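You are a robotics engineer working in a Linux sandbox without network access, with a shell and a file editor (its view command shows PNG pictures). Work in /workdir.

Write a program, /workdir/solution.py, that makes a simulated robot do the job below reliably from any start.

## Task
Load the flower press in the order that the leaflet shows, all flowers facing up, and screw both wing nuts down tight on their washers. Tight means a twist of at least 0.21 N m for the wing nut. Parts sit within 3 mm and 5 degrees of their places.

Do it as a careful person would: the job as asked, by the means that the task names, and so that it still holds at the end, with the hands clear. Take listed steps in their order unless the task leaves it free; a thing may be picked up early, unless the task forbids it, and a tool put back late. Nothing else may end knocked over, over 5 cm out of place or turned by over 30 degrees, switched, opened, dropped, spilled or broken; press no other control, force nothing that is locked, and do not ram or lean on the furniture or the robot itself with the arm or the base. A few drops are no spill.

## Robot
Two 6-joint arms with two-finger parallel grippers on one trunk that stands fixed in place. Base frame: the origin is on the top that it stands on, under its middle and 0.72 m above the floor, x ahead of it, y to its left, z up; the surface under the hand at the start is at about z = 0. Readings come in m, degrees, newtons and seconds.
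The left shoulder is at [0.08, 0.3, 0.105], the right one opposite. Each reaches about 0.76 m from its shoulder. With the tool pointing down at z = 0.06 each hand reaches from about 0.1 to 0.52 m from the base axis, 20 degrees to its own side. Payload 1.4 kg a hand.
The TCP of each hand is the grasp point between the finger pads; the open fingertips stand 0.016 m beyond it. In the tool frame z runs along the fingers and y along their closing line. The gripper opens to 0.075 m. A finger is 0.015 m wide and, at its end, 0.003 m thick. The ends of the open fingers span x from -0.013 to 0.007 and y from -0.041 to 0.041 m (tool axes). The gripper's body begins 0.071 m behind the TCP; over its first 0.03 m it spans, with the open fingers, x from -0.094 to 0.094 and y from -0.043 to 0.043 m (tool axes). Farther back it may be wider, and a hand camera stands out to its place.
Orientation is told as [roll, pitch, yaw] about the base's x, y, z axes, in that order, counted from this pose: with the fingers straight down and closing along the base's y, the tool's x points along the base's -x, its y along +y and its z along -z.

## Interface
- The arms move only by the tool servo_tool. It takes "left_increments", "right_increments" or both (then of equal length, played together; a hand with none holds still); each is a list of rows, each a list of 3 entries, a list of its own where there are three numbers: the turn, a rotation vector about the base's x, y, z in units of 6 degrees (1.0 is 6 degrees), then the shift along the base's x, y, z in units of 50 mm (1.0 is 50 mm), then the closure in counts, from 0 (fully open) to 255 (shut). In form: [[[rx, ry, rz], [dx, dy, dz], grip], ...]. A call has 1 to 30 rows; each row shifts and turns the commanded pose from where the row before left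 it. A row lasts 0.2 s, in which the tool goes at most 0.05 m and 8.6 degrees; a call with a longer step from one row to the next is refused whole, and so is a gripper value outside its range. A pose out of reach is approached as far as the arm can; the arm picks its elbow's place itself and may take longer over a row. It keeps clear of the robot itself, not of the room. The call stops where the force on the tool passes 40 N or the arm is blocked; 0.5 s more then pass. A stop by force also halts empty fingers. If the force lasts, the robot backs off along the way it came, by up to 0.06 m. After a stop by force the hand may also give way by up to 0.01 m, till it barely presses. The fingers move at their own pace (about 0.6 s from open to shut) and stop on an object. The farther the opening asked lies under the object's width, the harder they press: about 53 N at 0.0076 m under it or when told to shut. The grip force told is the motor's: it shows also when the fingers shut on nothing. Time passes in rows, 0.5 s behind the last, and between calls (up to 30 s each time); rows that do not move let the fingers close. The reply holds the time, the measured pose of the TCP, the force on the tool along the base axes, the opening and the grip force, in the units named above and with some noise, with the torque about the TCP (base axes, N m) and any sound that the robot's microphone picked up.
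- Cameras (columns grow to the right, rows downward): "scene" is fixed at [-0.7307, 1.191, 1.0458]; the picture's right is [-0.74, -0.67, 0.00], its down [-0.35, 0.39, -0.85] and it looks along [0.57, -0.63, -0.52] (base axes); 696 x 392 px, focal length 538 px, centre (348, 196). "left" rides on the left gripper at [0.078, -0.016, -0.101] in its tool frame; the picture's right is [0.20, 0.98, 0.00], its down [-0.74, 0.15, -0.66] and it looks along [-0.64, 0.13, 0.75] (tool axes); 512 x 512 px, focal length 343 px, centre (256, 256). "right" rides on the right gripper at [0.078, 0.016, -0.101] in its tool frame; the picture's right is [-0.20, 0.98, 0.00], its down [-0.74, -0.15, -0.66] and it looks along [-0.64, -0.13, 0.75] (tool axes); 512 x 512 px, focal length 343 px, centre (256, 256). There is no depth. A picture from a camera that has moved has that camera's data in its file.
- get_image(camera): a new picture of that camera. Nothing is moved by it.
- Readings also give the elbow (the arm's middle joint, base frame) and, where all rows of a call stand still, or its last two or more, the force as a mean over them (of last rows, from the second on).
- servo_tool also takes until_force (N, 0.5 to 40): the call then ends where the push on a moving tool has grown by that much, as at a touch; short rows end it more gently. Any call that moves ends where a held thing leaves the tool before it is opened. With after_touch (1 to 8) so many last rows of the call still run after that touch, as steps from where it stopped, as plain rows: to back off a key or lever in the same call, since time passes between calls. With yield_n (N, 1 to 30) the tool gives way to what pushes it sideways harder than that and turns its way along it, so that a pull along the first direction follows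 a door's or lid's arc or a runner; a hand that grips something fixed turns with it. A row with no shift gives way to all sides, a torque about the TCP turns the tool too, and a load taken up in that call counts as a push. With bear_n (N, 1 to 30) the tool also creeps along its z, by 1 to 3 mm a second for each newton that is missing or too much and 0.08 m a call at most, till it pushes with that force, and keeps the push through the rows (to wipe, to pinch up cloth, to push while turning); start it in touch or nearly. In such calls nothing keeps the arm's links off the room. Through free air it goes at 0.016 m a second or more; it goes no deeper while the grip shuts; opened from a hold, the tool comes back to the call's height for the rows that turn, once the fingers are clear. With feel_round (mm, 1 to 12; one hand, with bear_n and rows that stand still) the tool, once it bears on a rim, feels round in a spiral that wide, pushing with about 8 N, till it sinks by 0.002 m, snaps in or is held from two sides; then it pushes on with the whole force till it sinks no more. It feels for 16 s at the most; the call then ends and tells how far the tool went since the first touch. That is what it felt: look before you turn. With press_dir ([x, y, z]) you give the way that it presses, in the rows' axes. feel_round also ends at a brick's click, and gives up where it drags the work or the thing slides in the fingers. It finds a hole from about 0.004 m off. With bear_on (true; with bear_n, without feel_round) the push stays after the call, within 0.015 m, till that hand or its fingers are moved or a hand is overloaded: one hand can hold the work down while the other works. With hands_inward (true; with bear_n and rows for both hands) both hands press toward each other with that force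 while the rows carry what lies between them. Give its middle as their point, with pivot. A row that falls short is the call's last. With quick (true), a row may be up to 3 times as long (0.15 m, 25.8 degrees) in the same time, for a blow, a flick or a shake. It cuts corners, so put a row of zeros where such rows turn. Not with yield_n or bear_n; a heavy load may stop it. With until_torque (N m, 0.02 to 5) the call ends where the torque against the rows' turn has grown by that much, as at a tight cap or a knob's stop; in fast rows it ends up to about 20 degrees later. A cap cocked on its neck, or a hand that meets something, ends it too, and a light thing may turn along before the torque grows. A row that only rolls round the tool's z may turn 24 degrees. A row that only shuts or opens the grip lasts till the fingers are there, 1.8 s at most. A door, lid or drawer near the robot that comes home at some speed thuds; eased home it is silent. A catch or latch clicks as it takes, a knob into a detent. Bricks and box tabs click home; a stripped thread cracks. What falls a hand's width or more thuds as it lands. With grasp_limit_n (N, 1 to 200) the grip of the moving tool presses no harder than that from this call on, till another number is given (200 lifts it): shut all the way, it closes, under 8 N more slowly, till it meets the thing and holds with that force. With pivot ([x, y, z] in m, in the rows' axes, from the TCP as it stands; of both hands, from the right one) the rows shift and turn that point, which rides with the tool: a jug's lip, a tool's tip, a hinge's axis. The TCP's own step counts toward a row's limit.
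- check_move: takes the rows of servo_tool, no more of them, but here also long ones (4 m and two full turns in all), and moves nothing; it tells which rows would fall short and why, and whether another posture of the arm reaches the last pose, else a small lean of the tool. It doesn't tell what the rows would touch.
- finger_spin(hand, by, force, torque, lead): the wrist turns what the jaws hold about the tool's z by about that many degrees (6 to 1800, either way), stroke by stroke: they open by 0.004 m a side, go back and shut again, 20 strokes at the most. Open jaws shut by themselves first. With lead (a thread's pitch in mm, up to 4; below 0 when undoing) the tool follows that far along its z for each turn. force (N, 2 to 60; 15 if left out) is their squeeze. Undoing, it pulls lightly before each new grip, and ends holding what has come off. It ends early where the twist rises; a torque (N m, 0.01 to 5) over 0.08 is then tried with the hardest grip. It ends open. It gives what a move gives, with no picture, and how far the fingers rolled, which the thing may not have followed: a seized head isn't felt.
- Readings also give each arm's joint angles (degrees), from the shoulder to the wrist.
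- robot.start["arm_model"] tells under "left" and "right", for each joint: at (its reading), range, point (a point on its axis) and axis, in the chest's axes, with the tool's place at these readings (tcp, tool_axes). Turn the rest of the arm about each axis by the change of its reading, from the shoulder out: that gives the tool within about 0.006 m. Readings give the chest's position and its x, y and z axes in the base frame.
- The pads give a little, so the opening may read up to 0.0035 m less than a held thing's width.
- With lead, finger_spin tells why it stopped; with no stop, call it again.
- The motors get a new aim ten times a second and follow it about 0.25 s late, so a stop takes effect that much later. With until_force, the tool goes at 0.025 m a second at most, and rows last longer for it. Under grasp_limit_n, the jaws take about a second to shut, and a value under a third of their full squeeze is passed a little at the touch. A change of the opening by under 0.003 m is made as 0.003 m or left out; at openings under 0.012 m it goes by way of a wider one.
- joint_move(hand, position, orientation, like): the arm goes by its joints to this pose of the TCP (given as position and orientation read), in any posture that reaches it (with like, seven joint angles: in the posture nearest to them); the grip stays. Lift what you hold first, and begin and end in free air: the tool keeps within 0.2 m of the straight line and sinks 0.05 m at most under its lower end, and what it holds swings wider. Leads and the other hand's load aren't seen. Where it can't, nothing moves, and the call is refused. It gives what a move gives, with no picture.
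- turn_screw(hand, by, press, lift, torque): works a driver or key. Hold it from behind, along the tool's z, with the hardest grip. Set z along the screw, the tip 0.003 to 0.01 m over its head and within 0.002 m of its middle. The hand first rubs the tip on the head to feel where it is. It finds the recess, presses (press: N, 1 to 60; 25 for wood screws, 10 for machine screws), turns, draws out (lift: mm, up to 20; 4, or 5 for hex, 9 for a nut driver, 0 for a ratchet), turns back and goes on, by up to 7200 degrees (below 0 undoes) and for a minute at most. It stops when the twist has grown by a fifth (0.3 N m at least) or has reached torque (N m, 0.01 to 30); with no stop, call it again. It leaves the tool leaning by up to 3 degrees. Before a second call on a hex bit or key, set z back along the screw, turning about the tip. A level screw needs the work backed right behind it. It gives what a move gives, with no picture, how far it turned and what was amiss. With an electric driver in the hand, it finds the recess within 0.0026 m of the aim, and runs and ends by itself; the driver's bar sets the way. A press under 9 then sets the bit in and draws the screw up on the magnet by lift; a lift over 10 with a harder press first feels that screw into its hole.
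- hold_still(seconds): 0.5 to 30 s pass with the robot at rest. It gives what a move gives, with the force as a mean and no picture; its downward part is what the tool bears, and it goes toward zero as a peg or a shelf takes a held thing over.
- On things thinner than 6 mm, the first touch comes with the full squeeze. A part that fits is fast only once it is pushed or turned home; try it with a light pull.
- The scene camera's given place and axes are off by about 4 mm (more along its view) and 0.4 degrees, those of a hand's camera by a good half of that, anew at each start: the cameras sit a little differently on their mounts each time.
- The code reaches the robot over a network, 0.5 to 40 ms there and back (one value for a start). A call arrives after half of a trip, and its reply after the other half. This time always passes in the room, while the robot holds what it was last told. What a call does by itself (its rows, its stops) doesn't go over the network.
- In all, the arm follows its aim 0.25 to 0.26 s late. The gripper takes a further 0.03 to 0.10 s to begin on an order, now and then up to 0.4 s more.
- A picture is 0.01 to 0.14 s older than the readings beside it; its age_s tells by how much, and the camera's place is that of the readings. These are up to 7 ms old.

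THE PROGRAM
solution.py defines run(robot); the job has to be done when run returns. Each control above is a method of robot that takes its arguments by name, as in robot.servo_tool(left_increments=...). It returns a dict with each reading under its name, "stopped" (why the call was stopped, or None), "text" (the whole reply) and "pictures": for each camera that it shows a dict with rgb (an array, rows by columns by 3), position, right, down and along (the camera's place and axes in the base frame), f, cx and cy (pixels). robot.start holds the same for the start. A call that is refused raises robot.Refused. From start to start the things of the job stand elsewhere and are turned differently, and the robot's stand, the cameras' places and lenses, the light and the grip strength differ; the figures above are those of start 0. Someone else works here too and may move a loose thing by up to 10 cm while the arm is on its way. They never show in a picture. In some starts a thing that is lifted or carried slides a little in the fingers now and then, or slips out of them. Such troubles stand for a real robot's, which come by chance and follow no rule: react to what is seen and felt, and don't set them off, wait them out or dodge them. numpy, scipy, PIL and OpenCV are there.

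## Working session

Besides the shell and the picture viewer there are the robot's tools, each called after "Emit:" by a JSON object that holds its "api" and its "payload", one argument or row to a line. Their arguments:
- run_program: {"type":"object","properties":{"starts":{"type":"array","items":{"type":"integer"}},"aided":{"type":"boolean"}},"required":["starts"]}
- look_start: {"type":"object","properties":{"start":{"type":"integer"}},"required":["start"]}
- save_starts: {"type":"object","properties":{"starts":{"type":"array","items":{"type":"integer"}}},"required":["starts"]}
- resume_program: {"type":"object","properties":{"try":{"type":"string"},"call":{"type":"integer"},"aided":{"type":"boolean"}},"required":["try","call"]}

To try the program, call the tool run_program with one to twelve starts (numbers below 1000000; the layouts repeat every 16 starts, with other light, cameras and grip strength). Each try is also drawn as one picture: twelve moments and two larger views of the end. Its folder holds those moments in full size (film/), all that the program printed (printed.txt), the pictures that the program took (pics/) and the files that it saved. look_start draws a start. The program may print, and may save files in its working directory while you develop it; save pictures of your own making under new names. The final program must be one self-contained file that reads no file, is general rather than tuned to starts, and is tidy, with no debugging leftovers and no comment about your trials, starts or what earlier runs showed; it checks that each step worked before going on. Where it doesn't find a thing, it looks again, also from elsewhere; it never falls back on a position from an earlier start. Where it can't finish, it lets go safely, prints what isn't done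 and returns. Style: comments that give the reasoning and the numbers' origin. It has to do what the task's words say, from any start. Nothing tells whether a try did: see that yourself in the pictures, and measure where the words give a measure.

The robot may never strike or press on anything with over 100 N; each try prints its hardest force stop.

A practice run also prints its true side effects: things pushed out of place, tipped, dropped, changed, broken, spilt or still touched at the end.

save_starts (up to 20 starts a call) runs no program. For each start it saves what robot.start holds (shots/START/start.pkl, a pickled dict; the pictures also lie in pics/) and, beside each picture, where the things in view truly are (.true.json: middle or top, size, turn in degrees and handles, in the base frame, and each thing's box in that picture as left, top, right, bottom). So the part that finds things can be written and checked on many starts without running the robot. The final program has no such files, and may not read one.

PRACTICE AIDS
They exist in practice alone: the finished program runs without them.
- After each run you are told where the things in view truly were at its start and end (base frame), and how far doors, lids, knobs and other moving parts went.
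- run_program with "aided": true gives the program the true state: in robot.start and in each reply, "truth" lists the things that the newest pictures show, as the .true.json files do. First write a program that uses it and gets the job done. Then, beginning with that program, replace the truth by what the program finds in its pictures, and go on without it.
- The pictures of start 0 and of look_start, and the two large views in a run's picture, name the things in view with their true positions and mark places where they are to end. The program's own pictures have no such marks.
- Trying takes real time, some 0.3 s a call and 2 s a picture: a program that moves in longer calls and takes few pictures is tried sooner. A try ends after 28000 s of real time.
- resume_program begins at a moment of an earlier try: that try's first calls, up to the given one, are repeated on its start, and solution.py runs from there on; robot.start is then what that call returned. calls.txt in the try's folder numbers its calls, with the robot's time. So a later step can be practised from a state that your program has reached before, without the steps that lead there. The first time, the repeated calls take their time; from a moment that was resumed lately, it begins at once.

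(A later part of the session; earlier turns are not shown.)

```bash
cd /workdir/dev; sed -n 60,224p p3_shape.py; cat dbg.py full.py build.py; ls /workdir/runs/052_start218 /workdir/runs/052_start218/pics | tail -50; tail -50 /workdir/runs/052_start218/calls.txt | cut -c1-160
```

```text
            found.append(np.c_[points, pixels, outward[k][side]][keep])
        found = np.vstack(found)
        return found[:, :3], found[:, 3:5], found[:, 5:]


def nearest_edges(view, pixels, normals, reach, plain):
    """Along each normal, the offset to the likeliest edge within reach pixels, and its weight."""
    steps = np.arange(-reach - 3, reach + 1.6, 0.5)
    line = pixels[:, None] + steps[:, None] * normals[:, None]
    beside = normals[:, None, ::-1] * [0.8, -0.8]
    profile = sum(sample(view.rgb, line + k * beside) for k in (-1, 0, 1)) / 3
    slope = np.nan_to_num(np.linalg.norm(profile[:, 5:-1] - profile[:, 3:-3], axis=2))
    steps, before, peak, after = steps[5:-3], slope[:, :-2], slope[:, 1:-1], slope[:, 2:]
    strength = peak / (peak + 20) * ((peak >= before) & (peak > after) & (peak > 5))
    if plain:
        deep = np.log(sample(view.smooth, pixels - (reach + 4) * normals) + 20)
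        strength = strength * np.nan_to_num(
            1 / (1 + (np.linalg.norm(np.log(profile[:, 1:-7] + 20) - deep[:, None], axis=2) / 0.3) ** 2))
    row, best = np.arange(len(pixels)), (strength * np.exp(-0.5 * (steps / reach) ** 2)).argmax(1)
    before, peak, after = before[row, best], peak[row, best], after[row, best]
    offsets = steps[best] + 0.25 * (after - before) / np.maximum(2 * peak - before - after, 1e-3)
    # The pictures' gamma makes the brighter side of an edge look wider, by up to 0.4 px.
    inner, outer = (np.nan_to_num(profile[row, best + k].sum(1)) + 30 for k in (2, 8))
    return offsets - 0.6 * (inner - outer) / (inner + outer), strength[row, best]


class Fit:
    """A shape's pose fitted to its outline in some pictures, starting from a guess. The guess
    counts as a measurement too: spread tells how good it is (degrees about axes, then metres along them)."""

    def __init__(self, shape, guess, views, spread, reaches=(6, 4, 2.5, 1.5), ignore=None, axes=np.eye(3)):
        axes = np.kron(np.eye(2), axes)
        sigma = np.maximum(np.r_[np.radians(spread[:3]), spread[3:]], 1e-6)
        prior = axes @ np.diag(sigma ** -2.0) @ axes.T
        pose = guess
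        for reach in reaches:
            jac, offsets, weights = np.zeros((0, 6)), np.zeros(0), np.zeros(0)
            for view in views:
                points, pixels, normals = shape.outline(view, pose)
                keep = view.shows(pixels) if ignore is None else ~ignore(points, pixels, view)
                found = nearest_edges(view, pixels[keep], normals[keep], reach, shape.plain)
                jac = np.vstack([jac, view.pixel_jacobian(points[keep], normals[keep], pose[:3, 3])])
                offsets, weights = np.r_[offsets, found[0]], np.r_[weights, found[1]]
            step = np.zeros(6)
            for scale in (2.0, 1.0, 0.7, 0.6):
                trust = weights * tukey(offsets - jac @ step, scale * reach)
                step = np.linalg.solve(jac.T @ (jac * trust[:, None]) + prior,
                                       jac.T @ (trust * offsets) + prior @ twist_between(pose, guess))
            pose = twisted(step, pose[:3, 3]) @ pose
        self.pose, self.count = pose, len(offsets)
        # The share of the outline that lies on an edge: about 0.15 by chance, 0.5 to 0.8 when right.
        self.support = (weights * tukey(offsets - jac @ step, 1.5)).sum() / max(self.count, 1)


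def best_fit(shape, guesses, views, spread, reaches, enough=1.0, **options):
    """The best of the fits from several guesses; the first one with enough support will do."""
    best = None
    for guess in guesses:
        fit = Fit(shape, guess, views, spread, reaches, **options)
        best = fit if best is None or fit.support > best.support else best
        if best.support > enough:
            break
    return best


def rounded_outline(half_width, radius, z, inset=0.0):
    arc = np.array([[np.cos(a), np.sin(a)] for a in np.radians([0, 30, 60, 90])]) * (radius - inset)
    corner = arc + [HALF_LENGTH - radius, half_width - radius]
    return np.array([[sx * x, sy * y, z] for sx in (-1, 1) for sy in (-1, 1) for x, y in corner])


# The flat parts: origin in the middle of the top face, x along them. A pad's or a blotter's top
# face stands out from its darker sides. The lid's does not, so its whole silhouette is used.
SHEET = Shape([np.array([[x, y, 0] for x in (-HALF_LENGTH, HALF_LENGTH) for y in (-0.027, 0.027)])],
              [ring(HOLE_RADIUS, 0, x) for x in (-HOLE_SPAN, HOLE_SPAN)], plain=True)
BOARD = Shape([np.vstack([rounded_outline(0.028, 4 * MM, z * MM, inset * MM)
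                          for z, inset in ((0, 0.8), (-0.8, 0), (-9.2, 0), (-10, 0.8))])],
              [ring(HOLE_RADIUS, -0.8 * MM, x) for x in (-HOLE_SPAN, HOLE_SPAN)])


# A finger in cross sections, in mm in the tool's frame: z, its back edge's x, its front edge's x,
# its inner face (from the half opening) and its outer face. Measured with the other hand's camera.
FINGER = np.array([[16, -3.7, 5.5, 0, 2.3], [14.5, -5.7, 7.5, 0, 2.4], [5, -14.1, 7.5, 0, 4.1],
                   [-20, -36, 7.5, 0.5, 12], [-35, -52, 7.5, 1.5, 21], [-43, -65, 7.5, 2, 27],
                   [-50, -94, 7.5, 2, 27], [-62, -94, 7.5, 2, 27]]) * MM
TIP, TIP_MIDDLE = FINGER[0, 0], FINGER[0, 1:3].mean()   # z and x of the fingertips' ends


def finger_shape(opening, cuts=None):
    """Both fingers, each as a stack of convex slices between the given cross sections."""
    cuts = cuts or [(k, k + 1) for k in range(len(FINGER) - 1)]
    return Shape([np.array([[x, side * (opening / 2 + y), z] for z, *section in FINGER[first:last + 1]
                            for x in section[:2] for y in section[2:]])
                  for side in (-1, 1) for first, last in cuts])


@lru_cache
def hand_points(*openings):
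    """Points all over the fingers, at each of these openings, and on the gripper's body and camera."""
    depths = np.r_[FINGER[:, 0], np.arange(0.012, -0.06, -0.004)]
    sections = np.array([np.interp(-depths, -FINGER[:, 0], FINGER[:, k]) for k in range(5)]).T
    fingers = [[x, side * (opening / 2 + y), z] for z, back, front, *faces in sections
               for x in np.linspace(back, front, 2 + int((front - back) / 0.008))
               for y in faces for side in (-1, 1) for opening in openings]
    body = [[x, y, z] for z, front in ((-0.071, 0.094), (-0.104, 0.110))
            for x in np.linspace(-0.094, front, 26) for y in np.linspace(-0.043, 0.043, 12)]
    return np.array(fingers + body)


def block(x, y, half_x, half_y, top):
    return np.array([[x + sx * half_x, y + sy * half_y, top] for sx in (-1, 1) for sy in (-1, 1)])


class Relief:
    """A map of the heights of some convex things, for planning where the hand fits."""
    CELL, SIZE = MM, 1500

    def __init__(self, things):
        self.heights = np.zeros((self.SIZE, self.SIZE), np.float32)
        for points in sorted(things, key=lambda points: points[:, 2].max()):
            cv2.fillConvexPoly(self.heights, cv2.convexHull(self.cells(points)), float(points[:, 2].max()))
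        self.widened = cv2.dilate(self.heights, np.ones((5, 5), np.uint8))

    def cells(self, points):
        return np.clip(np.round(points[..., :2] / self.CELL) + self.SIZE // 2, 0, self.SIZE - 1).astype(np.int32)

    def under(self, points):
        cells = self.cells(points)
        return self.heights[cells[..., 1], cells[..., 0]].astype(float)

    def met(self, view, pixel, above):
        """Where the ray through a pixel first comes within above of a level surface."""
        spots = view.on_plane(np.tile(pixel, (150, 1)), np.linspace(BOLT_TOP, 0, 150)[:, None] + above)
        lower = spots[:, 2] - above - self.under(spots)
        floor = self.under(spots[np.argmax((lower < 0.01 * MM) & (lower > -2 * MM))])
        return view.on_plane(pixel, floor + above)

    def clearance(self, tool, hand):
        """How far the hand could sink. It keeps 2 mm from things sideways, and above them from 0.3 mm
        at the fingertips to 5 mm at the body."""
        points = carry(tool, hand)
        cells = self.cells(points)
        margins = 0.3 * MM + 0.06 * np.maximum(TIP - 5 * MM - hand[:, 2], 0)
        return (points[:, 2] - margins - self.widened[cells[:, 1], cells[:, 0]]).min()


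# The wing nut: origin in the middle of its seating face, z along its bore, x along its wings.
WING = np.array([[5.6, 1.8], [8.4, 1.7], [14.4, 6.8], [16.3, 12.1], [15.3, 15.7], [12.1, 16.8], [8.8, 14.9],
                 [5.4, 8.8]]) * MM
WING_TIP, HUB_RADIUS, HUB_HEIGHT = WING[3], 7 * MM, 8 * MM
WING_FACES = [(piece, np.array([[side * x, y * 1.3 * MM, z] for x, z in WING])[::-side * y])
              for piece, side in ((1, -1), (2, 1)) for y in (-1, 1)]
NUT = Shape([np.vstack([ring(HUB_RADIUS, 0), ring(5.4 * MM, HUB_HEIGHT)])]
            + [np.vstack([face for owner, face in WING_FACES if owner == piece]) for piece in (1, 2)],
            [ring(3 * MM, 0)[::-1], ring(3 * MM, HUB_HEIGHT)], WING_FACES)
WASHER_THICKNESS = 1.6 * MM
WASHER = Shape([ring(9.05 * MM, 0, count=32)], [ring(3.45 * MM, 0)])   # its top face
BOLT_TOP, BASE_TOP = 0.059, 0.018


def bolts_shape(foot, sides=(-1, 1)):
    """The bolts from the height foot up, in the press's frame (x along it, z = 0 on the table)."""
    cuts = ((2.9 * MM, foot), (2.9 * MM, BOLT_TOP - 1.5 * MM), (2.0 * MM, BOLT_TOP))
    return Shape([np.vstack([ring(*cut, side * HOLE_SPAN) for cut in cuts]) for side in sides],
                 [ring(2.05 * MM, BOLT_TOP, side * HOLE_SPAN) for side in sides])
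import pickle,sys
np.set_printoptions(linewidth=200,suppress=True,precision=2)
def show(t): return np.r_[np.degrees(t[:3]),t[3:]*1e3]
def sp(T): return show(twist_between(np.eye(4),T))
DBG=open('debug.txt','w')
def debug(*a): print('[%d #%d]'%(len(LOG)-1,SPY[0].n),*a,file=DBG,flush=True)
def debug_force(a,reply): a.reply=reply; a.force=a.to_mat[:3,:3]@reply[a.hand+'_force']
SPY=[]
class Spy:
    def __init__(s,robot): s.r=robot; s.start=robot.start; s.Refused=robot.Refused; s.f=open('replies.txt','w'); s.n=0; s.truth=None; SPY.append(s)
    def __getattr__(s,name):
        fn=getattr(s.r,name)
        def call(**k):
            r=fn(**k); s.n+=1
            if r.get('truth'): s.truth=r['truth']
            a={x:(np.round(np.sum([np.r_[np.array(w[0])*6,np.array(w[1])*50] for w in y],0),2).tolist(),len(y),y[-1][2]) if x.endswith('increments') else y for x,y in k.items()}
            other='right_' if 'left' in str(k) else 'left_'
            s.f.write('#%d %s %s\n   stopped=%r %s\n'%(s.n,name,a,r.get('stopped'),' | '.join(l for l in r['text'].split('\n') if not l.startswith((other,'chest')) and 'elbow:' not in l) if name!='get_image' else '')); s.f.flush()
            return r
        return call
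REAL_LOOK=Arm.look
LOG=[]; LOGF=open('log.pkl','wb')
def look(a,afresh=False,tag=''):
    v=REAL_LOOK(a,afresh); tag=tag or sys._getframe(1).f_code.co_name; v.fixed=v.surprise is not None; v.n=len(LOG)
    if afresh or not v.fixed or np.abs(show(v.surprise)).max()>2.5: debug('look',len(LOG),a.hand[0],tag,show(v.surprise) if v.fixed else 'UNFIXED')
    d=dict(tag=tag,hand=a.hand,rgb=cv2.imencode('.png',v.rgb.astype(np.uint8))[1],fixed=v.fixed,f=v.f,centre=v.centre,pose=v.pose,tool=v.tool,opening=a.opening,truth=getattr(a.robot,'truth',None)); pickle.dump(d,LOGF); LOGF.flush(); LOG.append(0); return v
Arm.look=look
def spy(a,target,dist,yaw,pitch,pixel=(256,110)):
    T=tool_pose((0,0,0),yaw,pitch); C=T@a.camera
    ray=unit(C[:3,:3]@np.r_[(np.array(pixel)-256)/343,1])
    return shift(np.array(target)-dist*ray-C[:3,3])@T
def things(robot,name):
    t=robot.truth; t=t['things'] if isinstance(t,dict) else t
    return [x for x in t if name in x['name'] and x['centre'][2]>-.02]
def flat(o,depth=0):
    """objects -> plain data"""
    if isinstance(o,(Arm,)): return ('Arm',o.hand)
    return o
def checkpoint(job,name):
    """Saves the job's state; resume at call SPY[0].n."""
    import io
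    class P(pickle.Pickler):
        def persistent_id(s,o):
            if isinstance(o,Spy): return 'robot'
            if isinstance(o,type) and globals().get(o.__name__) is o: return 'c:'+o.__name__
            for k in('SHEET','BOARD','NUT','WASHER'):
                if o is globals()[k]: return 'c:'+k
    def plain(o):
        return o
    for a in job.arms: a.reply={k:v for k,v in a.reply.items() if k!='pictures'}; a.tip_views=[None]*len(a.tip_views)
    with open('ck_%s.pkl'%name,'wb') as f: P(f,protocol=2).dump((SPY[0].n,job))
    debug('checkpoint',name,SPY[0].n)
def restore(robot,path):
    class U(pickle.Unpickler):
        def persistent_load(s,k): return robot if k=='robot' else globals()[k[2:]]
    n,job=U(open(path,'rb')).load(); robot.n=n
    return job
REAL_PLAY=Arm.play_rows; MOVF=open('moves.pkl','wb')
def play_rows(a,aims,**o):
    before=(a.aim,a.told,a.joints)
    try: return REAL_PLAY(a,aims,**o)
    finally:
        pickle.dump(dict(n=SPY[0].n,hand=a.hand,before=before,aims=aims[-4:],count=len(aims),told=a.told,joints=a.joints,options=o,force=a.force,torque=a.torque,stopped=a.reply['stopped'],load=a.load.name if a.load else None,by=sys._getframe(2).f_code.co_name+'/'+sys._getframe(3).f_code.co_name,t=a.reply['time_s']),MOVF); MOVF.flush()
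Arm.play_rows=play_rows
def restore_any(robot,name):
    import glob
    for p in sorted(glob.glob('/workdir/runs/*/ck_%s.pkl'%name),reverse=True):
        try: job=restore(robot,p)
        except Exception as e: continue
        a=job.active
        if np.abs(np.array(a.reply[a.hand+'_position'])-robot.start[a.hand+'_position']).max()<.0004 and abs(a.reply['time_s']-robot.start['time_s'])<3:
            debug('restored',p); fresh=Job.__new__(Job)
            for k,v in dict(stray=None).items():
                if not hasattr(job,k): setattr(job,k,v)
            for a in job.arms: a.kin.limits[2,0]=np.radians(32)
            return job
    raise SystemExit('no checkpoint')
REAL_READ=Job.read_order
def read_order(job):
    job.order=REAL_READ(job); return job.order
Job.read_order=read_order
REAL_RECOVER=Workplace.recover
def recover(job,trouble):
    REAL_RECOVER(job,trouble); checkpoint(job,'r%d'%SPY[0].n)
Workplace.recover=recover
def nuts(job):
    first=job.add_nut(1); job.prove_nut(-1,job.add_nut(-1)); job.prove_nut(1,first)
Job.nuts=nuts
def carry_on(job):
    """From a checkpoint to the end."""
    done=sum(STRIPS.values())-sum(job.left[k] for k in STRIPS)
    for name in job.order[done:]:
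        hint=job.hint; real=job.persist
        job.add_layer(name)
    for side in (-1,1)[2-job.left['washer']:]: job.add_washer(side)
    if job.left['wing nut']==2: job.nuts()
    else:
        first=job.fitted[2]; job.prove_nut(-1,job.add_nut(-1)); job.prove_nut(1,first)
REAL_RUN=run
def run(robot): REAL_RUN(Spy(robot))
import sys,glob
parts=sorted(glob.glob('/workdir/dev/p[0-9]*_*.py'))
src=''.join(open(p).read() for p in parts)
for e in sys.argv[1:]: src+='\n\n'+open('/workdir/dev/'+e).read()
open('/workdir/solution.py','w').write(src)
compile(src,'solution.py','exec')
253_left.json
253_left.png
257_left.json
257_left.png
264_left.json
264_left.png
270_left.json
270_left.png
274_left.json
274_left.png
276_left.json
276_left.png
280_left.json
280_left.png
284_left.json
284_left.png
289_left.json
289_left.png
291_left.json
291_left.png
293_left.json
293_left.png
297_left.json
297_left.png
299_left.json
299_left.png
301_left.json
301_left.png
306_left.json
306_left.png
308_left.json
308_left.png
310_left.json
310_left.png
316_left.json
316_left.png
318_left.json
318_left.png
321_left.json
321_left.png
324_left.json
324_left.png
326_left.json
326_left.png
328_left.json
328_left.png
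331_left.json
331_left.png
333_left.json
333_left.png
257 299.0 s get_image
258 300.5 s servo_tool
259 300.5 s get_image
260 302.1 s servo_tool
261 302.1 s get_image
262 303.1 s servo_tool
263 304.4 s servo_tool
264 304.5 s get_image
265 305.5 s servo_tool
266 305.5 s get_image
267 306.9 s servo_tool
268 306.9 s get_image
269 307.9 s servo_tool
270 308.8 s servo_tool
271 309.8 s servo_tool
272 311.1 s servo_tool
273 311.1 s get_image
274 312.1 s servo_tool
275 312.2 s get_image
276 313.8 s servo_tool
277 313.8 s get_image
278 314.8 s servo_tool
279 315.7 s servo_tool
280 316.6 s servo_tool
281 317.6 s servo_tool
282 319.1 s servo_tool
283 319.1 s get_image
284 320.1 s servo_tool
285 320.2 s get_image
286 321.8 s servo_tool
287 321.8 s get_image
288 322.8 s servo_tool
289 324.3 s servo_tool
290 324.3 s get_image
291 325.4 s servo_tool
292 325.4 s get_image
293 326.8 s servo_tool
294 326.8 s get_image
295 327.8 s servo_tool
296 329.1 s servo_tool
297 329.1 s get_image
298 330.1 s servo_tool
299 330.2 s get_image
300 331.8 s servo_tool
301 332.5 s servo_tool
302 334.5 s servo_tool
303 335.4 s servo_tool
304 336.7 s servo_tool
305 341.1 s servo_tool
306 341.8 s servo_tool
```

```bash
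cd /workdir/runs/052_start218/pics; ls *.png | tail -26 | tr '\n' ' '; python3 -c "
from PIL import Image
import glob
f=sorted(glob.glob('*_left.png'))[-24:]
W=Image.new('RGB',(6*256,4*256))
for i,p in enumerate(f): W.paste(Image.open(p).resize((256,256)),(i%6*256,i//6*256))
W.save('/tmp/m.png')
"
```

```text
251_left.png 253_left.png 257_left.png 264_left.png 270_left.png 274_left.png 276_left.png 280_left.png 284_left.png 289_left.png 291_left.png 293_left.png 297_left.png 299_left.png 301_left.png 306_left.png 308_left.png 310_left.png 316_left.png 318_left.png 321_left.png 324_left.png 326_left.png 328_left.png 331_left.png 333_left.png 
```

View /tmp/m.png

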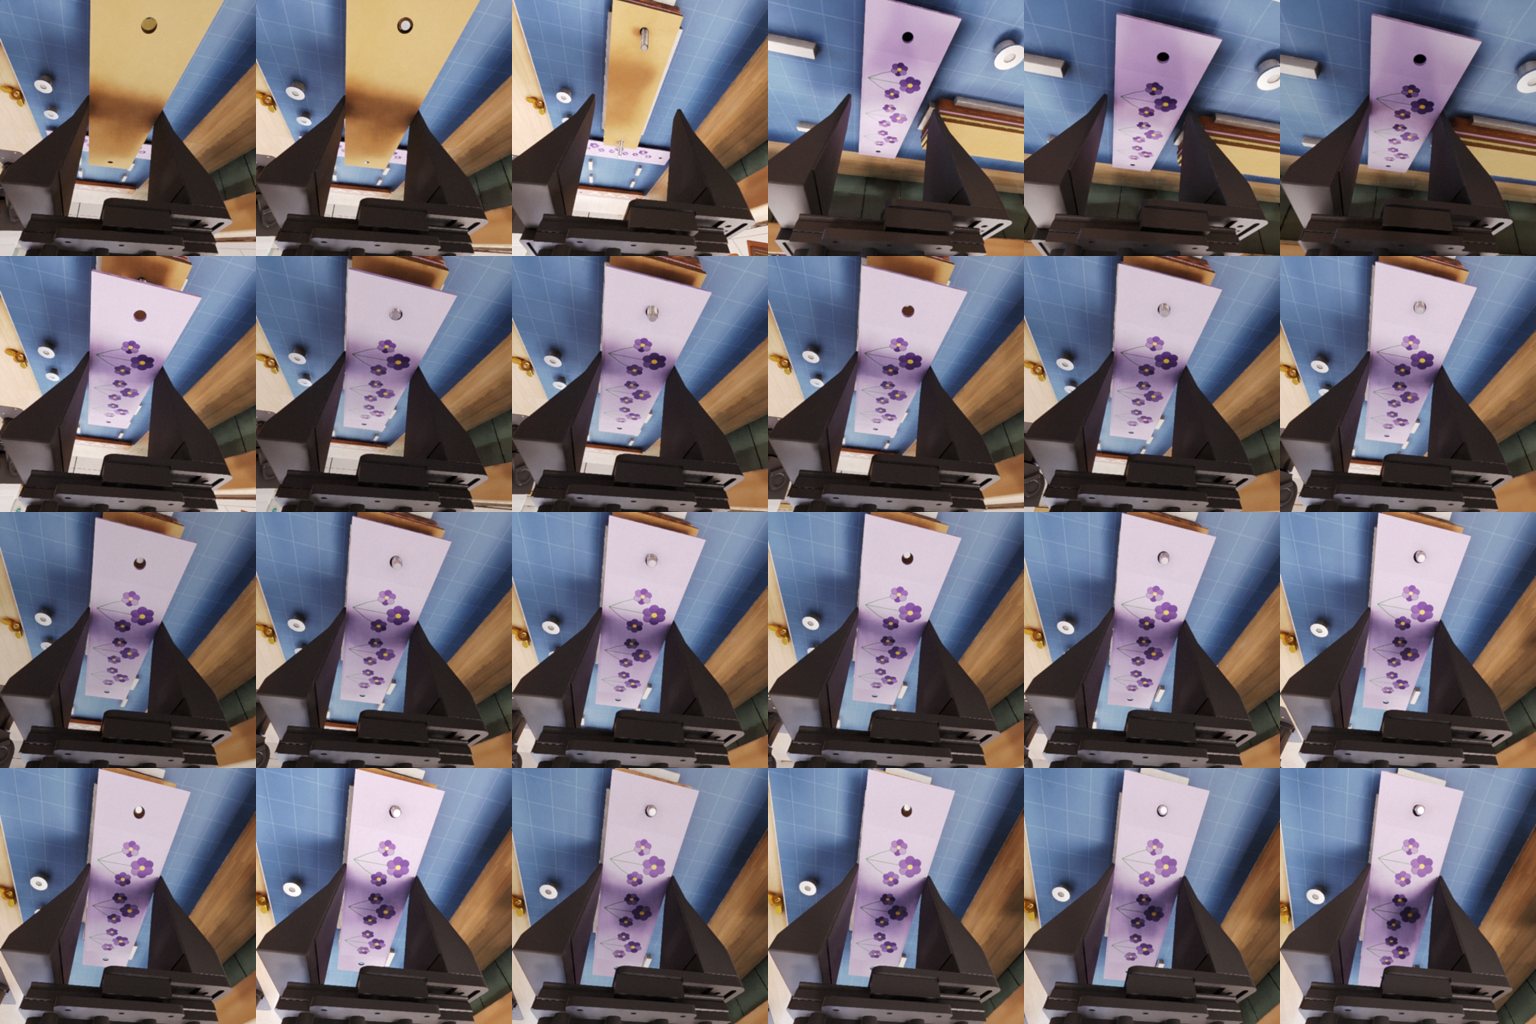

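```bash
cd /workdir/dev; rm -rf ../dev_bak_0830; cp -r ../dev ../dev_bak_0830; python3 build.py dbg.py full.py; cat lg.py off.py ed.py; cd /workdir/runs/052_start215; ls pics/*.png | wc -l; grep -c . calls.txt
```

```text
import sys,pickle,glob,cv2,numpy as np
# lg.py run cols scale idx[:x0,y0,x1,y1] ...
exec(open('/workdir/dev/off.py').read()); log=load(sys.argv[1]); cols,scale=int(sys.argv[2]),float(sys.argv[3]); ims=[]
for a in sys.argv[4:]:
    k,_,box=a.partition(':'); d=log[int(k)]; im=pic(d)[...,::-1]
    if box: x0,y0,x1,y1=map(int,box.split(',')); im=im[y0:y1,x0:x1]
    im=cv2.resize(np.ascontiguousarray(im),None,fx=scale,fy=scale,interpolation=cv2.INTER_AREA if scale<1 else cv2.INTER_CUBIC)
    cv2.putText(im,'%s %s'%(k,d['tag']),(4,14),0,.5,(0,255,0),1); ims.append(im)
h=max(i.shape[0] for i in ims); w=max(i.shape[1] for i in ims); rows=(len(ims)+cols-1)//cols
S=np.zeros((rows*h,cols*w,3),np.uint8)
for k,im in enumerate(ims): S[k//cols*h:k//cols*h+im.shape[0],k%cols*w:k%cols*w+im.shape[1]]=im
cv2.imwrite('/tmp/s.png',S)
import sys,pickle,glob,json
import numpy as np
exec(''.join(open(p).read() for p in sorted(glob.glob('/workdir/dev/p[0-9]*_*.py'))))
np.set_printoptions(linewidth=200,suppress=True,precision=2)
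class Fake:
    def __init__(s,n): s.start=pickle.load(open(f'/workdir/shots/{n}/start.pkl','rb'))
def arms(n=0,mat=None):
    r=Fake(n); mat=shift(.275,.05,0) if mat is None else mat
    return Arm(r,'left',mat),Arm(r,'right',mat)
def load(run):
    f=open(glob.glob(f'/workdir/runs/{run}/log.pkl' if '_' in run else f'/workdir/runs/{run}*/log.pkl')[0],'rb'); out=[]
    try:
        while 1: out.append(pickle.load(f))
    except (EOFError,pickle.UnpicklingError): pass
    return out[0] if isinstance(out[0],list) else out
def pic(d): return d['rgb'] if d['rgb'].ndim==3 else cv2.imdecode(d['rgb'],1)
def views(run,idx=None):
    out=[]; log=load(run)
    for d in (log if idx is None else [log[k] for k in idx]):
        v=View(dict(rgb=pic(d),f=d['f'],cx=d['centre'][0]+.5,cy=d['centre'][1]+.5,right=EX,down=EY,along=EZ,position=np.zeros(3)))
        v.pose,v.tool,v.d=d['pose'],d['tool'],d; v.clear&=~grown(finger_shape(d['opening']).mask(v,v.tool),3); v.clear[385:]=False; out.append(v)
    return out

def draw(v,items,scale=2,box=None):
    im=cv2.resize(v.rgb.astype(np.uint8)[...,::-1].copy(),None,fx=scale,fy=scale,interpolation=cv2.INTER_CUBIC)
    for shape,pose in items:
        _,px,n=shape.outline(v,pose)
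        for p,m,ok in zip(px,n,v.shows(px)):
            q=(p+.5)*scale-.5; cv2.circle(im,tuple(np.round(q*16).astype(int).tolist()),12,(0,255,0) if ok else (0,0,255),-1,cv2.LINE_AA,4)
    if box is not None: x0,y0,x1,y1=(np.array(box)*scale).astype(int); im=im[max(y0,0):y1,max(x0,0):x1]
    return im
def sheet(ims,cols):
    h=max(i.shape[0] for i in ims); w=max(i.shape[1] for i in ims); rows=(len(ims)+cols-1)//cols
    S=np.zeros((rows*h,cols*w,3),np.uint8)
    for k,im in enumerate(ims): S[k//cols*h:k//cols*h+im.shape[0],k%cols*w:k%cols*w+im.shape[1]]=im
    cv2.imwrite('/tmp/s.png',S)
def show(t): return np.r_[np.degrees(t[:3]),t[3:]*1e3]
def sp(T): return show(twist_between(np.eye(4),T))
def debug(*a): print('     ',*a)
def loadall(p):
    f=open(p,'rb'); out=[]
    try:
        while 1: out.append(pickle.load(f))
    except (EOFError,pickle.UnpicklingError): pass
    return out
def scatter(pts,xr,yr,size=(250,220)):
    im=np.full((size[1],size[0],3),255,np.uint8); f=lambda x,y:(int((x-xr[0])/(xr[1]-xr[0])*size[0]),int((yr[1]-y)/(yr[1]-yr[0])*size[1]))
    cv2.line(im,f(xr[0],0),f(xr[1],0),(180,)*3); cv2.line(im,f(0,yr[0]),f(0,yr[1]),(180,)*3)
    for y in(-.5,.5): cv2.line(im,f(xr[0],y),f(xr[1],y),(230,)*3)
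    for x,y,c in pts: cv2.circle(im,f(x,y),2,cv2.cvtColor(np.uint8([[[c*47%180,255,200]]]),cv2.COLOR_HSV2BGR)[0,0].tolist(),-1)
    cv2.rectangle(im,(0,0),(size[0]-1,size[1]-1),(0,0,0)); return im
def job_from(path,robot=None):
    class U(pickle.Unpickler):
        def persistent_load(s,k): return robot if k=='robot' else globals()[k[2:]]
        def find_class(s,m,n): return globals()[n] if n in globals() and m not in('numpy','builtins') and not m.startswith('numpy') else super().find_class(m,n)
    return U(open(path,'rb')).load()[1]
def mk(d):
    v=View(dict(rgb=pic(d),f=d['f'],cx=d['centre'][0]+.5,cy=d['centre'][1]+.5,right=EX,down=EY,along=EZ,position=np.zeros(3)))
    v.pose,v.tool,v.d=d['pose'],d['tool'],d; v.clear&=~grown(finger_shape(d['opening']).mask(v,v.tool),3); v.clear[385:]=False; return v
def sub(f,a,b):
    s=open(f).read(); assert s.count(a)==1,(f,a[:60],s.count(a)); open(f,'w').write(s.replace(a,b))
def span(f,a,z,b):
    """replace from the start of a up to the start of z"""
    s=open(f).read(); assert s.count(a)==1,(f,a[:60],s.count(a)); i=s.index(a); j=s.index(z,i+len(a)) if z else len(s); open(f,'w').write(s[:i]+b+s[j:])
461
2003
```

Emit:
{"api": "run_program", "payload": {
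  "starts": [218,215]
}}

```text
start 218: the program ran to its end; ended at 337 s after 297 calls; force stops 1, the hardest at 56 N; side effects: none; picture: runs/053_start218/film.png
truly, at the start (base frame, m): corrugated card pad middle [0.275, 0.195, 0.017], turned 0.0 degrees; flower blotter middle [0.275, -0.177, 0.016], turned 0.0 degrees; corrugated card pad middle [0.275, 0.277, 0.017], turned 0.0 degrees; flower blotter middle [0.275, -0.259, 0.016], turned 0.0 degrees; corrugated card pad middle [0.275, 0.359, 0.017], turned 0.0 degrees; flower blotter middle [0.275, -0.095, 0.016], turned 0.0 degrees; corrugated card pad middle [0.275, 0.441, 0.017], turned 0.0 degrees; flower press lid middle [0.275, -0.34, 0.02], turned 0.0 degrees; flower press base middle [0.275, 0.05, 0.033], turned -90.0 degrees; project board middle [0.275, 0.05, 0.008], turned -90.0 degrees; leaflet middle [0.534, -0.014, 0.273], turned -94.0 degrees; filled resin mould middle [0.7, 0.33, 0.146], turned 90.0 degrees; yellow t-shirt middle [0.14, 0.64, 0.032], its own corners (two of the hem, then the upper outer ends) [[0.144, 0.561, 0.001], [0.141, 0.633, 0.001], [0.244, 0.679, 0.001], [0.065, 0.579, 0.001]], the middle of its top edge [0.165, 0.734, 0.002], 21% lying open; dish of teal paint middle [0.71, 0.44, 0.148], turned 90.0 degrees
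truly, at the end (base frame, m): corrugated card pad middle [0.276, 0.048, 0.026], turned -90.0 degrees; flower blotter middle [0.276, 0.049, 0.029], turned -90.0 degrees; corrugated card pad middle [0.275, 0.05, 0.032], turned -90.0 degrees; flower blotter middle [0.275, -0.095, 0.016], turned 0.0 degrees; corrugated card pad middle [0.275, 0.441, 0.017], turned 0.0 degrees; flower press lid middle [0.275, -0.34, 0.02], turned 0.0 degrees; washer middle [0.19, 0.025, 0.017], turned -90.0 degrees; washer middle [0.19, -0.025, 0.017], turned -90.0 degrees; wing nut middle [0.143, -0.013, 0.006], turned -48.0 degrees; yellow t-shirt middle [0.14, 0.64, 0.032], its own corners (two of the hem, then the upper outer ends) [[0.144, 0.561, 0.001], [0.141, 0.633, 0.001], [0.244, 0.679, 0.001], [0.065, 0.579, 0.001]], the middle of its top edge [0.165, 0.734, 0.002], 21% lying open; leaflet middle [0.037, -0.403, -0.187], turned -90.0 degrees; flower press base middle [0.275, 0.049, 0.033], turned -90.0 degrees; project board middle [0.275, 0.05, 0.008], turned -90.0 degrees
Trying again: the pad does not go onto the bolts.
Not finished: there is no place for the pad.
Still to be fitted: 2 x pad, 1 x purple blotter, 1 x lid, 2 x washer, 2 x wing nut
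While the left arm withdrew, the left arm was stopped: stopped in row 9 (left hand): the force on the tool passed its limit at 56 N (the readings are from after the stop); the commanded pose is now the measured one.

start 215: the program ran to its end; ended at 498 s after 436 calls; force stops 0; side effects: none; picture: runs/053_start215/film.png
truly, at the start (base frame, m): corrugated card pad middle [0.275, 0.195, 0.017], turned 0.0 degrees; flower blotter middle [0.275, -0.177, 0.016], turned 0.0 degrees; corrugated card pad middle [0.275, 0.277, 0.017], turned 0.0 degrees; flower blotter middle [0.275, -0.259, 0.016], turned 0.0 degrees; corrugated card pad middle [0.275, 0.359, 0.017], turned 0.0 degrees; flower blotter middle [0.275, -0.095, 0.016], turned 0.0 degrees; corrugated card pad middle [0.275, 0.441, 0.017], turned 0.0 degrees; flower press lid middle [0.275, -0.34, 0.02], turned 0.0 degrees; washer middle [0.19, 0.025, 0.017], turned -90.0 degrees; washer middle [0.19, -0.025, 0.017], turned -90.0 degrees; wing nut middle [0.216, 0.135, 0.011], turned -102.0 degrees; wing nut middle [0.121, -0.071, 0.005], turned 115.0 degrees; flower press base middle [0.275, 0.05, 0.033], turned -90.0 degrees; project board middle [0.275, 0.05, 0.008], turned -90.0 degrees; leaflet middle [0.509, 0.02, 0.273], turned -94.0 degrees; yellow t-shirt middle [0.14, 0.64, 0.032], its own corners (two of the hem, then the upper outer ends) [[0.144, 0.561, 0.001], [0.141, 0.633, 0.001], [0.244, 0.679, 0.001], [0.065, 0.579, 0.001]], the middle of its top edge [0.165, 0.734, 0.002], 21% lying open
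truly, at the end (base frame, m): corrugated card pad middle [0.275, 0.051, 0.02], turned -90.0 degrees; flower blotter middle [0.275, 0.05, 0.023], turned -90.0 degrees; corrugated card pad middle [0.275, 0.05, 0.026], turned -90.0 degrees; flower blotter middle [0.275, 0.051, 0.029], turned -90.0 degrees; corrugated card pad middle [0.275, 0.051, 0.032], turned -90.0 degrees; flower blotter middle [0.274, 0.05, 0.034], turned -90.0 degrees; corrugated card pad middle [0.274, 0.051, 0.037], turned -90.0 degrees; flower press lid middle [0.274, 0.051, 0.044], turned -90.0 degrees; washer middle [0.266, 0.148, 0.05], turned -114.0 degrees; washer middle [0.27, 0.144, 0.052], turned -94.0 degrees; wing nut middle [0.184, 0.086, 0.012], turned -69.0 degrees; wing nut middle [0.121, -0.071, 0.005], turned 115.0 degrees; yellow t-shirt middle [0.14, 0.64, 0.032], its own corners (two of the hem, then the upper outer ends) [[0.144, 0.561, 0.001], [0.141, 0.633, 0.001], [0.244, 0.679, 0.001], [0.065, 0.579, 0.001]], the middle of its top edge [0.165, 0.734, 0.002], 21% lying open
Trying again: the washer does not show in the left hand.
Not finished: there is no place for the washer.
Still to be fitted: 2 x washer, 2 x wing nut
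```

```bash
cd /workdir/runs/053_start218; grep -v "note" debug.txt | cut -c1-200 | grep -E "tips|press|entered|track|placed|gripped|DONE|RECOVER" | head -120
```

```text
[-1 #4] tips [-0.    0.    0.11 -1.49  2.74 -1.8 ] 0.71
[0 #7] tips [-0.    0.    0.08 -1.63  2.75 -1.77] 0.7
[1 #10] tips [-0.   -0.    0.06 -1.63  2.75 -1.81] 0.72
[2 #13] tips [-0.   -0.    0.05 -1.62  2.74 -1.85] 0.71
[3 #16] tips [-0.   -0.    0.07 -1.61  2.74 -1.86] 0.7
[7 #29] tips [-0.   -0.   -0.01 -0.39 -3.01 -1.47] 0.75
[8 #32] tips [ 0.   -0.   -0.04 -0.41 -3.02 -1.47] 0.73
[9 #35] tips [-0.   -0.   -0.04 -0.4  -3.02 -1.51] 0.75
[10 #38] tips [-0.   -0.   -0.03 -0.39 -3.01 -1.53] 0.73
[11 #41] tips [-0.   -0.   -0.08 -0.4  -3.01 -1.53] 0.74
[15 #49] press [  0.     0.   -90.16  -0.3   -0.22   0.  ] 0.47 [array([-0.83,  0.33]), array([-0.82,  0.33])]
[25 #86] gripped [-0.2  -0.21  0.19  0.32 -0.41 -0.16] 0.65 [  -1.   -165.45   -0.    -18.26    0.18   12.96]
[26 #90] track [  2.47   2.47 -90.52   0.01   0.59  68.89] slip [ 0.04  2.64 -0.37  0.01 -0.11 -2.  ] 0.62 0.33
[27 #97] track [ -0.16   0.37 -90.05  -0.25   0.12  59.25] slip [-0.02 -0.06 -0.04 -0.01  0.    0.02] 0.61 0.61
[27 #97] entered [-0.18  0.34  0.23  0.36] [-3.52 -3.97]
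[28 #104] placed pad [-0.   -0.    0.54 -0.21  0.76  0.13] 0.57 pad [0.42 0.39]
[28 #104] press [  0.     0.   -90.25   0.04   0.06   0.  ] 0.4 [array([0.48, 0.28]), array([0.21, 0.28])]
[28 #104] DONE laying the pad 138.2
[31 #116] gripped [-0.27  0.11 -0.08  0.22 -0.03  0.91] 0.67 [   0.24 -152.4    -0.56  -15.17   -0.06   17.4 ]
[32 #121] track [ -0.05   0.22 -90.43  -0.03   1.33  68.29] slip [ 0.02 -0.01 -0.02 -0.06 -0.03  0.04] 0.59 0.59
[33 #126] track [ -0.44  -0.26 -90.26  -0.35   0.33  57.04] slip [-0.03 -0.35 -0.04 -0.03 -0.02  0.14] 0.56 0.56
[33 #126] entered [-0.42  0.25 -0.35  0.25] [-4.6  -3.38]
[34 #133] placed pink blotter [ 0.01 -0.06  0.24 -0.93  0.47  0.2 ] 0.56 pink blotter [0.55 0.33]
[34 #133] press [  0.     0.   -89.74   0.77  -0.48   0.  ] 0.47 [array([-0.02, -0.54]), array([ 1.47, -0.54])]
[34 #133] DONE laying the pink blotter 168.9
[37 #141] gripped [ 0.01  0.1   0.03  0.17  0.22 -0.04] 0.64 [  -0.2  -165.19   -0.73  -17.17    0.03   11.85]
[38 #145] track [  0.03   0.22 -89.87   1.01   0.61  71.47] slip [-0.22  0.02 -0.04 -0.12  0.02  0.02] 0.59 0.59
[39 #150] track [  0.15  -0.28 -89.38   1.22  -0.96  63.81] slip [ 0.04  0.03  0.09 -0.23  0.04  1.46] 0.56 0.5
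[39 #150] entered [-0.09 -0.5   1.03 -0.47] [0.72 0.91]
[40 #152] track [  0.08  -0.51 -89.44   1.46  -0.7   63.43] slip [ 0.3  -0.28  0.   -0.32 -0.06  4.66] 0.62 0.12
[40 #152] entered [ 0.23 -0.26  1.21 -0.22] [0.08 0.8 ]
[41 #154] track [ -0.54   0.13 -89.88   0.76  -1.04  67.25] slip [-0.23 -0.25  0.02  0.01  0.03  0.17] 0.6 0.6
[42 #158] track [ -0.38   0.38 -89.57   0.54  -0.12  59.55] slip [-0.21 -0.14 -0.06 -0.06 -0.02  0.21] 0.61 0.61
[42 #158] entered [-0.6   0.33  0.07  0.38] [-3.42 -3.59]
[43 #164] placed pad [ 0.01  0.01 -0.2  -0.29  0.19  0.13] 0.56 pad [0.48 0.46]
[43 #164] press [  0.     0.   -89.58   0.74  -0.59   0.  ] 0.42 [array([-0.25, -0.11]), array([ 0.19, -0.11])]
[43 #164] DONE laying the pad 198.9
[46 #174] gripped [ 0.17 -0.33 -0.22  0.32  0.44 -0.07] 0.72 [  -0.33 -165.74    0.37  -16.11    0.06   14.01]
[47 #178] track [   0.11    1.11   -0.36   -1.38 -230.99   38.27] slip [ 0.11  0.1  -0.01  0.04 -0.01  0.03] 0.72 0.72
[50 #195] gripped [ 0.15  0.1  -0.04  0.14 -0.07  0.9 ] 0.63 [   0.09 -152.07   -0.1   -29.96   -0.06   28.01]
[51 #200] track [  2.8    2.73 -89.5   -0.8    0.34  66.57] slip [ 0.36  3.56  0.09 -0.09  0.05 -2.72] 0.59 0.08
[52 #205] track [  1.    -0.99 -89.41   0.79  -0.9   61.76] slip [ 1.32  0.39  0.16 -0.28  0.05  2.22] 0.6 0.27
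[52 #205] entered [-0.19 -0.32  0.38 -0.32] [0.78 0.75]
[53 #207] track [ -0.06   0.03 -89.5    1.11  -1.18  61.72] slip [ 0.18  0.49 -0.07 -0.67  0.09  3.59] 0.65 0.09
[53 #207] entered [ 0.19 -0.6   0.55 -0.59] [0.72 0.73]
[54 #209] track [ -0.05   0.25 -89.55   0.54  -0.76  65.18] slip [ 0.06  0.02 -0.02 -0.08  0.02  0.09] 0.66 0.66
[55 #214] track [ -0.02  -0.06 -89.57   1.21  -1.18  61.73] slip [ 0.02  0.16  0.01 -0.24  0.08  1.63] 0.66 0.42
[55 #214] entered [ 0.39 -0.6   0.56 -0.6 ] [0.69 0.78]
[56 #216] track [ -0.02   0.23 -89.65   1.43  -1.45  61.48] slip [ 0.06  0.58 -0.   -1.21  0.17  4.63] 0.64 0.03
[56 #216] entered [ 0.7  -0.86  0.67 -0.86] [0.7  0.25]
[57 #218] track [ -0.05   0.2  -89.62   0.58  -0.66  65.34] slip [-0.   -0.09 -0.03  0.02 -0.01  0.18] 0.61 0.61
[58 #221] track [  0.78  -0.54 -89.73   0.29  -0.75  60.86] slip [ 0.78  0.18  0.05 -0.56  0.04  1.5 ] 0.61 0.26
[58 #221] entered [-0.31 -0.16 -0.53 -0.16] [ 0.11 -0.38]
[59 #223] track [  1.04   0.23 -89.72   0.22   0.06  53.52] slip [ 0.82  0.46 -0.1  -0.61  0.29  1.86] 0.61 0.38
[59 #223] entered [-0.43  0.67 -0.57  0.68] [-6.27 -8.68]
[60 #228] placed yellow blotter [ 0.01 -0.01 -0.09 -0.85 -0.07  0.07] 0.52 yellow blotter [0.57 0.36]
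[60 #228] press [  0.     0.   -89.68   0.95  -0.78   0.  ] 0.48 [array([ 0.35, -0.19]), array([ 0.07, -0.19])]
[60 #228] DONE laying the yellow blotter 266.7
[63 #238] gripped [ 0.03 -0.09  0.18  0.46 -0.32  0.16] 0.63 [  -0.33 -164.89   -0.07  -14.91    0.04   14.27]
[64 #242] track [  3.     2.74 -90.     0.82  -0.83  68.31] slip [ 0.31  3.47 -0.17  0.02 -0.05 -3.65] 0.61 0.33
[65 #250] track [  0.09  -0.18 -89.54   1.65  -1.21  63.75] slip [ 0.22 -0.02  0.05 -0.1   0.04  1.3 ] 0.58 0.52
[65 #250] entered [ 0.48 -0.45  0.97 -0.43] [0.69 0.81]
[66 #252] track [ -0.05  -0.06 -89.56   1.47  -1.44  63.76] slip [-0.24  0.31  0.01 -0.28  0.01  5.65] 0.61 0.1
[66 #252] entered [ 0.3  -0.68  0.75 -0.65] [0.7  0.83]
[67 #254] track [ -0.21   0.63 -89.54   0.22  -0.5   67.23] slip [-0.02 -0.06 -0.01 -0.02  0.03  0.21] 0.61 0.6
[68 #257] track [  0.15  -0.2  -89.56   1.08  -1.24  63.78] slip [ 0.02  0.31 -0.01 -0.17 -0.    1.06] 0.58 0.54
[68 #257] entered [-0.1  -0.61  0.45 -0.57] [0.5  0.48]
[69 #259] track [  0.01  -0.17 -89.54   1.34  -1.48  63.79] slip [ 0.29  0.25  0.05 -0.32  0.02  5.11] 0.6 0.11
[69 #259] entered [ 0.11 -0.74  0.7  -0.69] [0.71 0.88]
[70 #261] track [ -0.17   0.59 -89.56   0.63  -0.81  67.56] slip [-0.16 -0.08 -0.01 -0.01  0.02  0.07] 0.62 0.62
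[71 #264] track [  0.02  -0.08 -89.61   0.78  -1.13  63.76] slip [ 0.04  0.36 -0.01 -0.19 -0.01  2.04] 0.61 0.27
[71 #264] entered [-0.38 -0.39  0.06 -0.33] [0.79 0.75]
[72 #266] track [  0.39  -0.4  -89.64   1.3   -1.44  63.72] slip [ 0.66  0.05  0.03 -0.83  0.    6.75] 0.63 0.12
[72 #266] entered [ 0.21 -0.69  0.58 -0.63] [0.8  0.65]
[73 #268] track [  0.03   0.09 -90.01   2.29  -1.87  69.07] slip [-0.33 -0.12  0.01 -0.15  0.09  1.18] 0.58 0.55
[74 #272] track [ -1.48   1.04 -89.41   1.71  -0.27  63.33] slip [-1.56  0.04 -0.01 -0.35  0.11  2.49] 0.6 0.18
[74 #272] entered [0.11 0.45 1.2  0.52] [0.05 0.62]
[75 #274] track [ -0.96   0.41 -89.57   0.46  -0.25  62.53] slip [-0.67 -0.21  0.25 -0.67 -0.01  2.11] 0.6 0.41
[75 #274] entered [-0.88  0.46 -0.21  0.54] [-0.84 -0.08]
[76 #276] track [  0.02  -0.54 -89.67   2.02  -0.61  68.42] slip [ 0.04 -0.67  0.07 -0.1   0.06  0.06] 0.62 0.6
[77 #280] track [ -0.58   0.51 -89.82   1.55  -0.8   63.25] slip [-0.71  0.44 -0.09 -0.16  0.07  0.6 ] 0.59 0.59
[77 #280] entered [ 0.55 -0.1   0.59 -0.03] [0.24 0.06]
[78 #282] track [ -0.8    0.68 -89.61   1.01  -0.89  63.16] slip [-0.85  0.3  -0.29 -0.18  0.01  0.55] 0.6 0.59
[78 #282] entered [-0.33 -0.2   0.39 -0.11] [ 0.11 -0.04]
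[79 #284] track [  0.1    0.56 -89.74   0.64  -1.46  65.3 ] slip [-0.21 -0.17 -0.06 -0.1  -0.05  0.1 ] 0.61 0.61
[80 #287] track [ -0.56  -0.26 -89.54   0.54  -1.08  63.86] slip [-0.03  0.05  0.02  0.02  0.02  0.12] 0.62 0.62
[80 #287] entered [-0.85 -0.4   0.03 -0.29] [0.27 1.45]
[81 #289] track [ -0.45  -0.26 -89.52   0.34  -1.23  63.54] slip [-0.08  0.35  0.    0.01 -0.    0.03] 0.62 0.62
[81 #289] entered [-1.1  -0.55 -0.12 -0.44] [0.05 1.07]
[81 #290] RECOVER the pad does not go onto the bolts
```

```bash
cd /workdir/runs/053_start215; grep -E "tips|press|placed" debug.txt | cut -c1-200; sed -n '/checkpoint lid/,$p' debug.txt | cut -c1-220 | head -70
```

```text
[-1 #4] tips [ 0.    0.    0.01 -0.49 -0.05 -4.01] 0.74
[0 #7] tips [ 0.    0.    0.01 -0.45 -0.05 -4.08] 0.77
[1 #10] tips [ 0.    0.    0.02 -0.43 -0.04 -4.09] 0.77
[2 #13] tips [ 0.    0.    0.02 -0.44 -0.04 -4.1 ] 0.75
[3 #16] tips [ 0.    0.    0.02 -0.43 -0.04 -4.1 ] 0.73
[7 #29] tips [-0.   -0.    0.11 -2.79 -0.79  0.49] 0.75
[8 #32] tips [-0.   -0.    0.15 -2.8  -0.78  0.48] 0.73
[9 #35] tips [-0.   -0.    0.17 -2.79 -0.78  0.45] 0.71
[10 #38] tips [-0.   -0.    0.18 -2.8  -0.77  0.44] 0.69
[11 #41] tips [-0.   -0.    0.19 -2.8  -0.76  0.46] 0.7
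[15 #49] press [  0.     0.   -89.97  -0.2   -0.19   0.  ] 0.48 [array([-1.06,  0.4 ]), array([-0.51,  0.4 ])]
[38 #152] placed pad [ 0.01 -0.    0.03 -0.97  1.13  0.11] 0.56 pad [0.49 0.41]
[38 #152] press [  0.     0.   -89.58   0.83  -0.23   0.  ] 0.44 [array([ 0.47, -0.05]), array([ 1.6 , -0.04])]
[44 #182] placed pink blotter [ 0.01 -0.   -0.36 -0.34 -0.46  0.21] 0.64 pink blotter [0.54 0.4 ]
[44 #182] press [  0.     0.   -89.61   0.95  -0.15   0.  ] 0.48 [array([0.15, 0.08]), array([0.08, 0.08])]
[50 #207] placed pad [ 0.   -0.04 -0.14 -0.4  -0.5   0.16] 0.6 pad [0.47 0.39]
[50 #207] press [ -0.     0.   -89.63   0.68  -0.02   0.  ] 0.44 [array([-0.24,  0.13]), array([-0.3 ,  0.12])]
[64 #271] placed yellow blotter [ 0.01  0.03 -0.34 -1.44 -1.36  0.16] 0.62 yellow blotter [0.57 0.47]
[64 #271] press [ -0.    -0.   -89.88   0.19   0.22   0.  ] 0.52 [array([-0.11,  0.24]), array([-0.86,  0.24])]
[70 #293] placed pad [ 0.    0.03 -0.19 -1.06 -0.38  0.02] 0.54 pad [0.49 0.59]
[70 #293] press [ -0.    -0.   -89.95   0.31   0.15   0.  ] 0.53 [array([ 0.21, -0.06]), array([ 0.03, -0.06])]
[76 #319] placed purple blotter [ 0.01  0.02 -0.07 -0.76 -1.08  0.04] 0.54 purple blotter [0.54 0.61]
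[76 #319] press [ -0.    -0.   -90.05  -0.45   0.32   0.  ] 0.55 [array([-0.61,  0.17]), array([-0.91,  0.17])]
[82 #343] placed pad [ 0.01  0.05  0.13 -0.81 -0.13 -0.02] 0.51 pad [0.47 0.56]
[82 #343] press [ -0.    -0.   -89.93   0.33   0.27   0.  ] 0.5 [array([ 0.61, -0.05]), array([ 0.95, -0.05])]
[93 #391] placed lid [-0.    0.09 -0.15 -0.9  -1.69 -0.25] 0.53 lid [0.53 0.64]
[93 #391] press [ -0.    -0.   -90.04  -0.27   0.2    0.  ] 0.57 [array([-0.45, -0.07]), array([-0.75, -0.07])]
[100 #417] press [ -0.    -0.   -89.97  -0.3    0.14   0.  ] 0.36 [array([-0.11, -0.05]), array([ 0.07, -0.05])]
[93 #391] checkpoint lid 391
[94 #395] note washer [ -0.15  -0.01  -0.   -85.19 -24.6   17.61] 0.6 52 0 False
[94 #395] note washer [ -0.14  -0.01   0.   -85.07 -74.53  17.61] 0.59 38 0 False
[94 #395] note washer [ -0.15  -0.01  -0.   -85.18 -24.6   17.61] 0.6 52 1 False
[94 #395] note washer [ -0.14  -0.01   0.   -85.05 -74.55  17.6 ] 0.59 38 1 False
[94 #396] grip left washer True 0 0 -90 [-85.18 -25.5   30.41] 26 0.002
[95 #400] hover washer [ -0.09   0.04   0.   -85.24 -24.79  17.6 ] 0.49 [ 0.06  0.05  0.   -0.06 -0.19 -0.  ] [ 0.11  0.11  0.52 -0.55  1.63  0.8 ] [-0.3  1.   3. ]
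[96 #403] down washer [ -0.18   0.01   0.   -85.24 -24.35  17.61] 0.34 [-0.09 -0.04 -0.    0.01  0.44  0.  ] [-0.03  0.16  0.31 -0.05  0.51 -0.42] [-2.1  5.7 -1.8]
[96 #404] closed 0.0168 52.4 [-3.   5.3 -0.6]
[97 #405] gripped [ 0.   -0.02 -0.   -0.49 -0.1  -0.01] 0.32 [126.9  127.32  -0.2    0.75  -0.15  12.56]
[98 #409] track [-0.89 -0.31 -0.31 -0.07 82.93 66.66] slip [-1.2  -0.51 -0.    0.73 -1.66 -2.72] 0.4 0.34
[99 #412] track [-5.29  0.72 -0.53 -2.19 83.28 58.53] slip [-5.57  0.49  0.07 -0.12  0.29  0.12] 0.45 0.45
[99 #412] entered [-1.98 -0.25] [-2.15]
[100 #417] washer [-0.01  0.05  0.   -0.68 -0.6   0.24] 0.19
[100 #417] press [ -0.    -0.   -89.97  -0.3    0.14   0.  ] 0.36 [array([-0.11, -0.05]), array([ 0.07, -0.05])]
[100 #418] grip left washer True 0 0 -90 [-85.07 -75.43  30.41] 21 0.002
[101 #421] hover washer [ -0.08   0.02   0.   -85.18 -75.03  17.6 ] 0.56 [ 0.06  0.03 -0.   -0.12 -0.5  -0.01] [ 0.19 -0.05 -0.01 -0.16  0.4   0.36] [0.5 0.2 2.8]
[102 #424] down washer [ -0.07   0.07   0.   -85.14 -74.94  17.6 ] 0.45 [ 0.01  0.05  0.    0.04  0.09 -0.  ] [-0.14 -0.2   0.02 -0.31 -0.73 -0.88] [-2.9  5.7 -0.5]
[102 #425] closed 0.0168 52.1 [-3.   7.7  0. ]
[103 #426] gripped [-0.01  0.   -0.   -1.02  0.39 -0.01] 0.29 [127.27 127.13   0.18   1.77  -0.21  12.43]
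[104 #430] track [-14.07   0.77   0.21  -1.09  82.39  65.79] slip [-14.16   0.61   0.08   0.29  -2.39  -3.17] 0.36 0.32
[104 #430] RECOVER the washer does not show in the left hand
```

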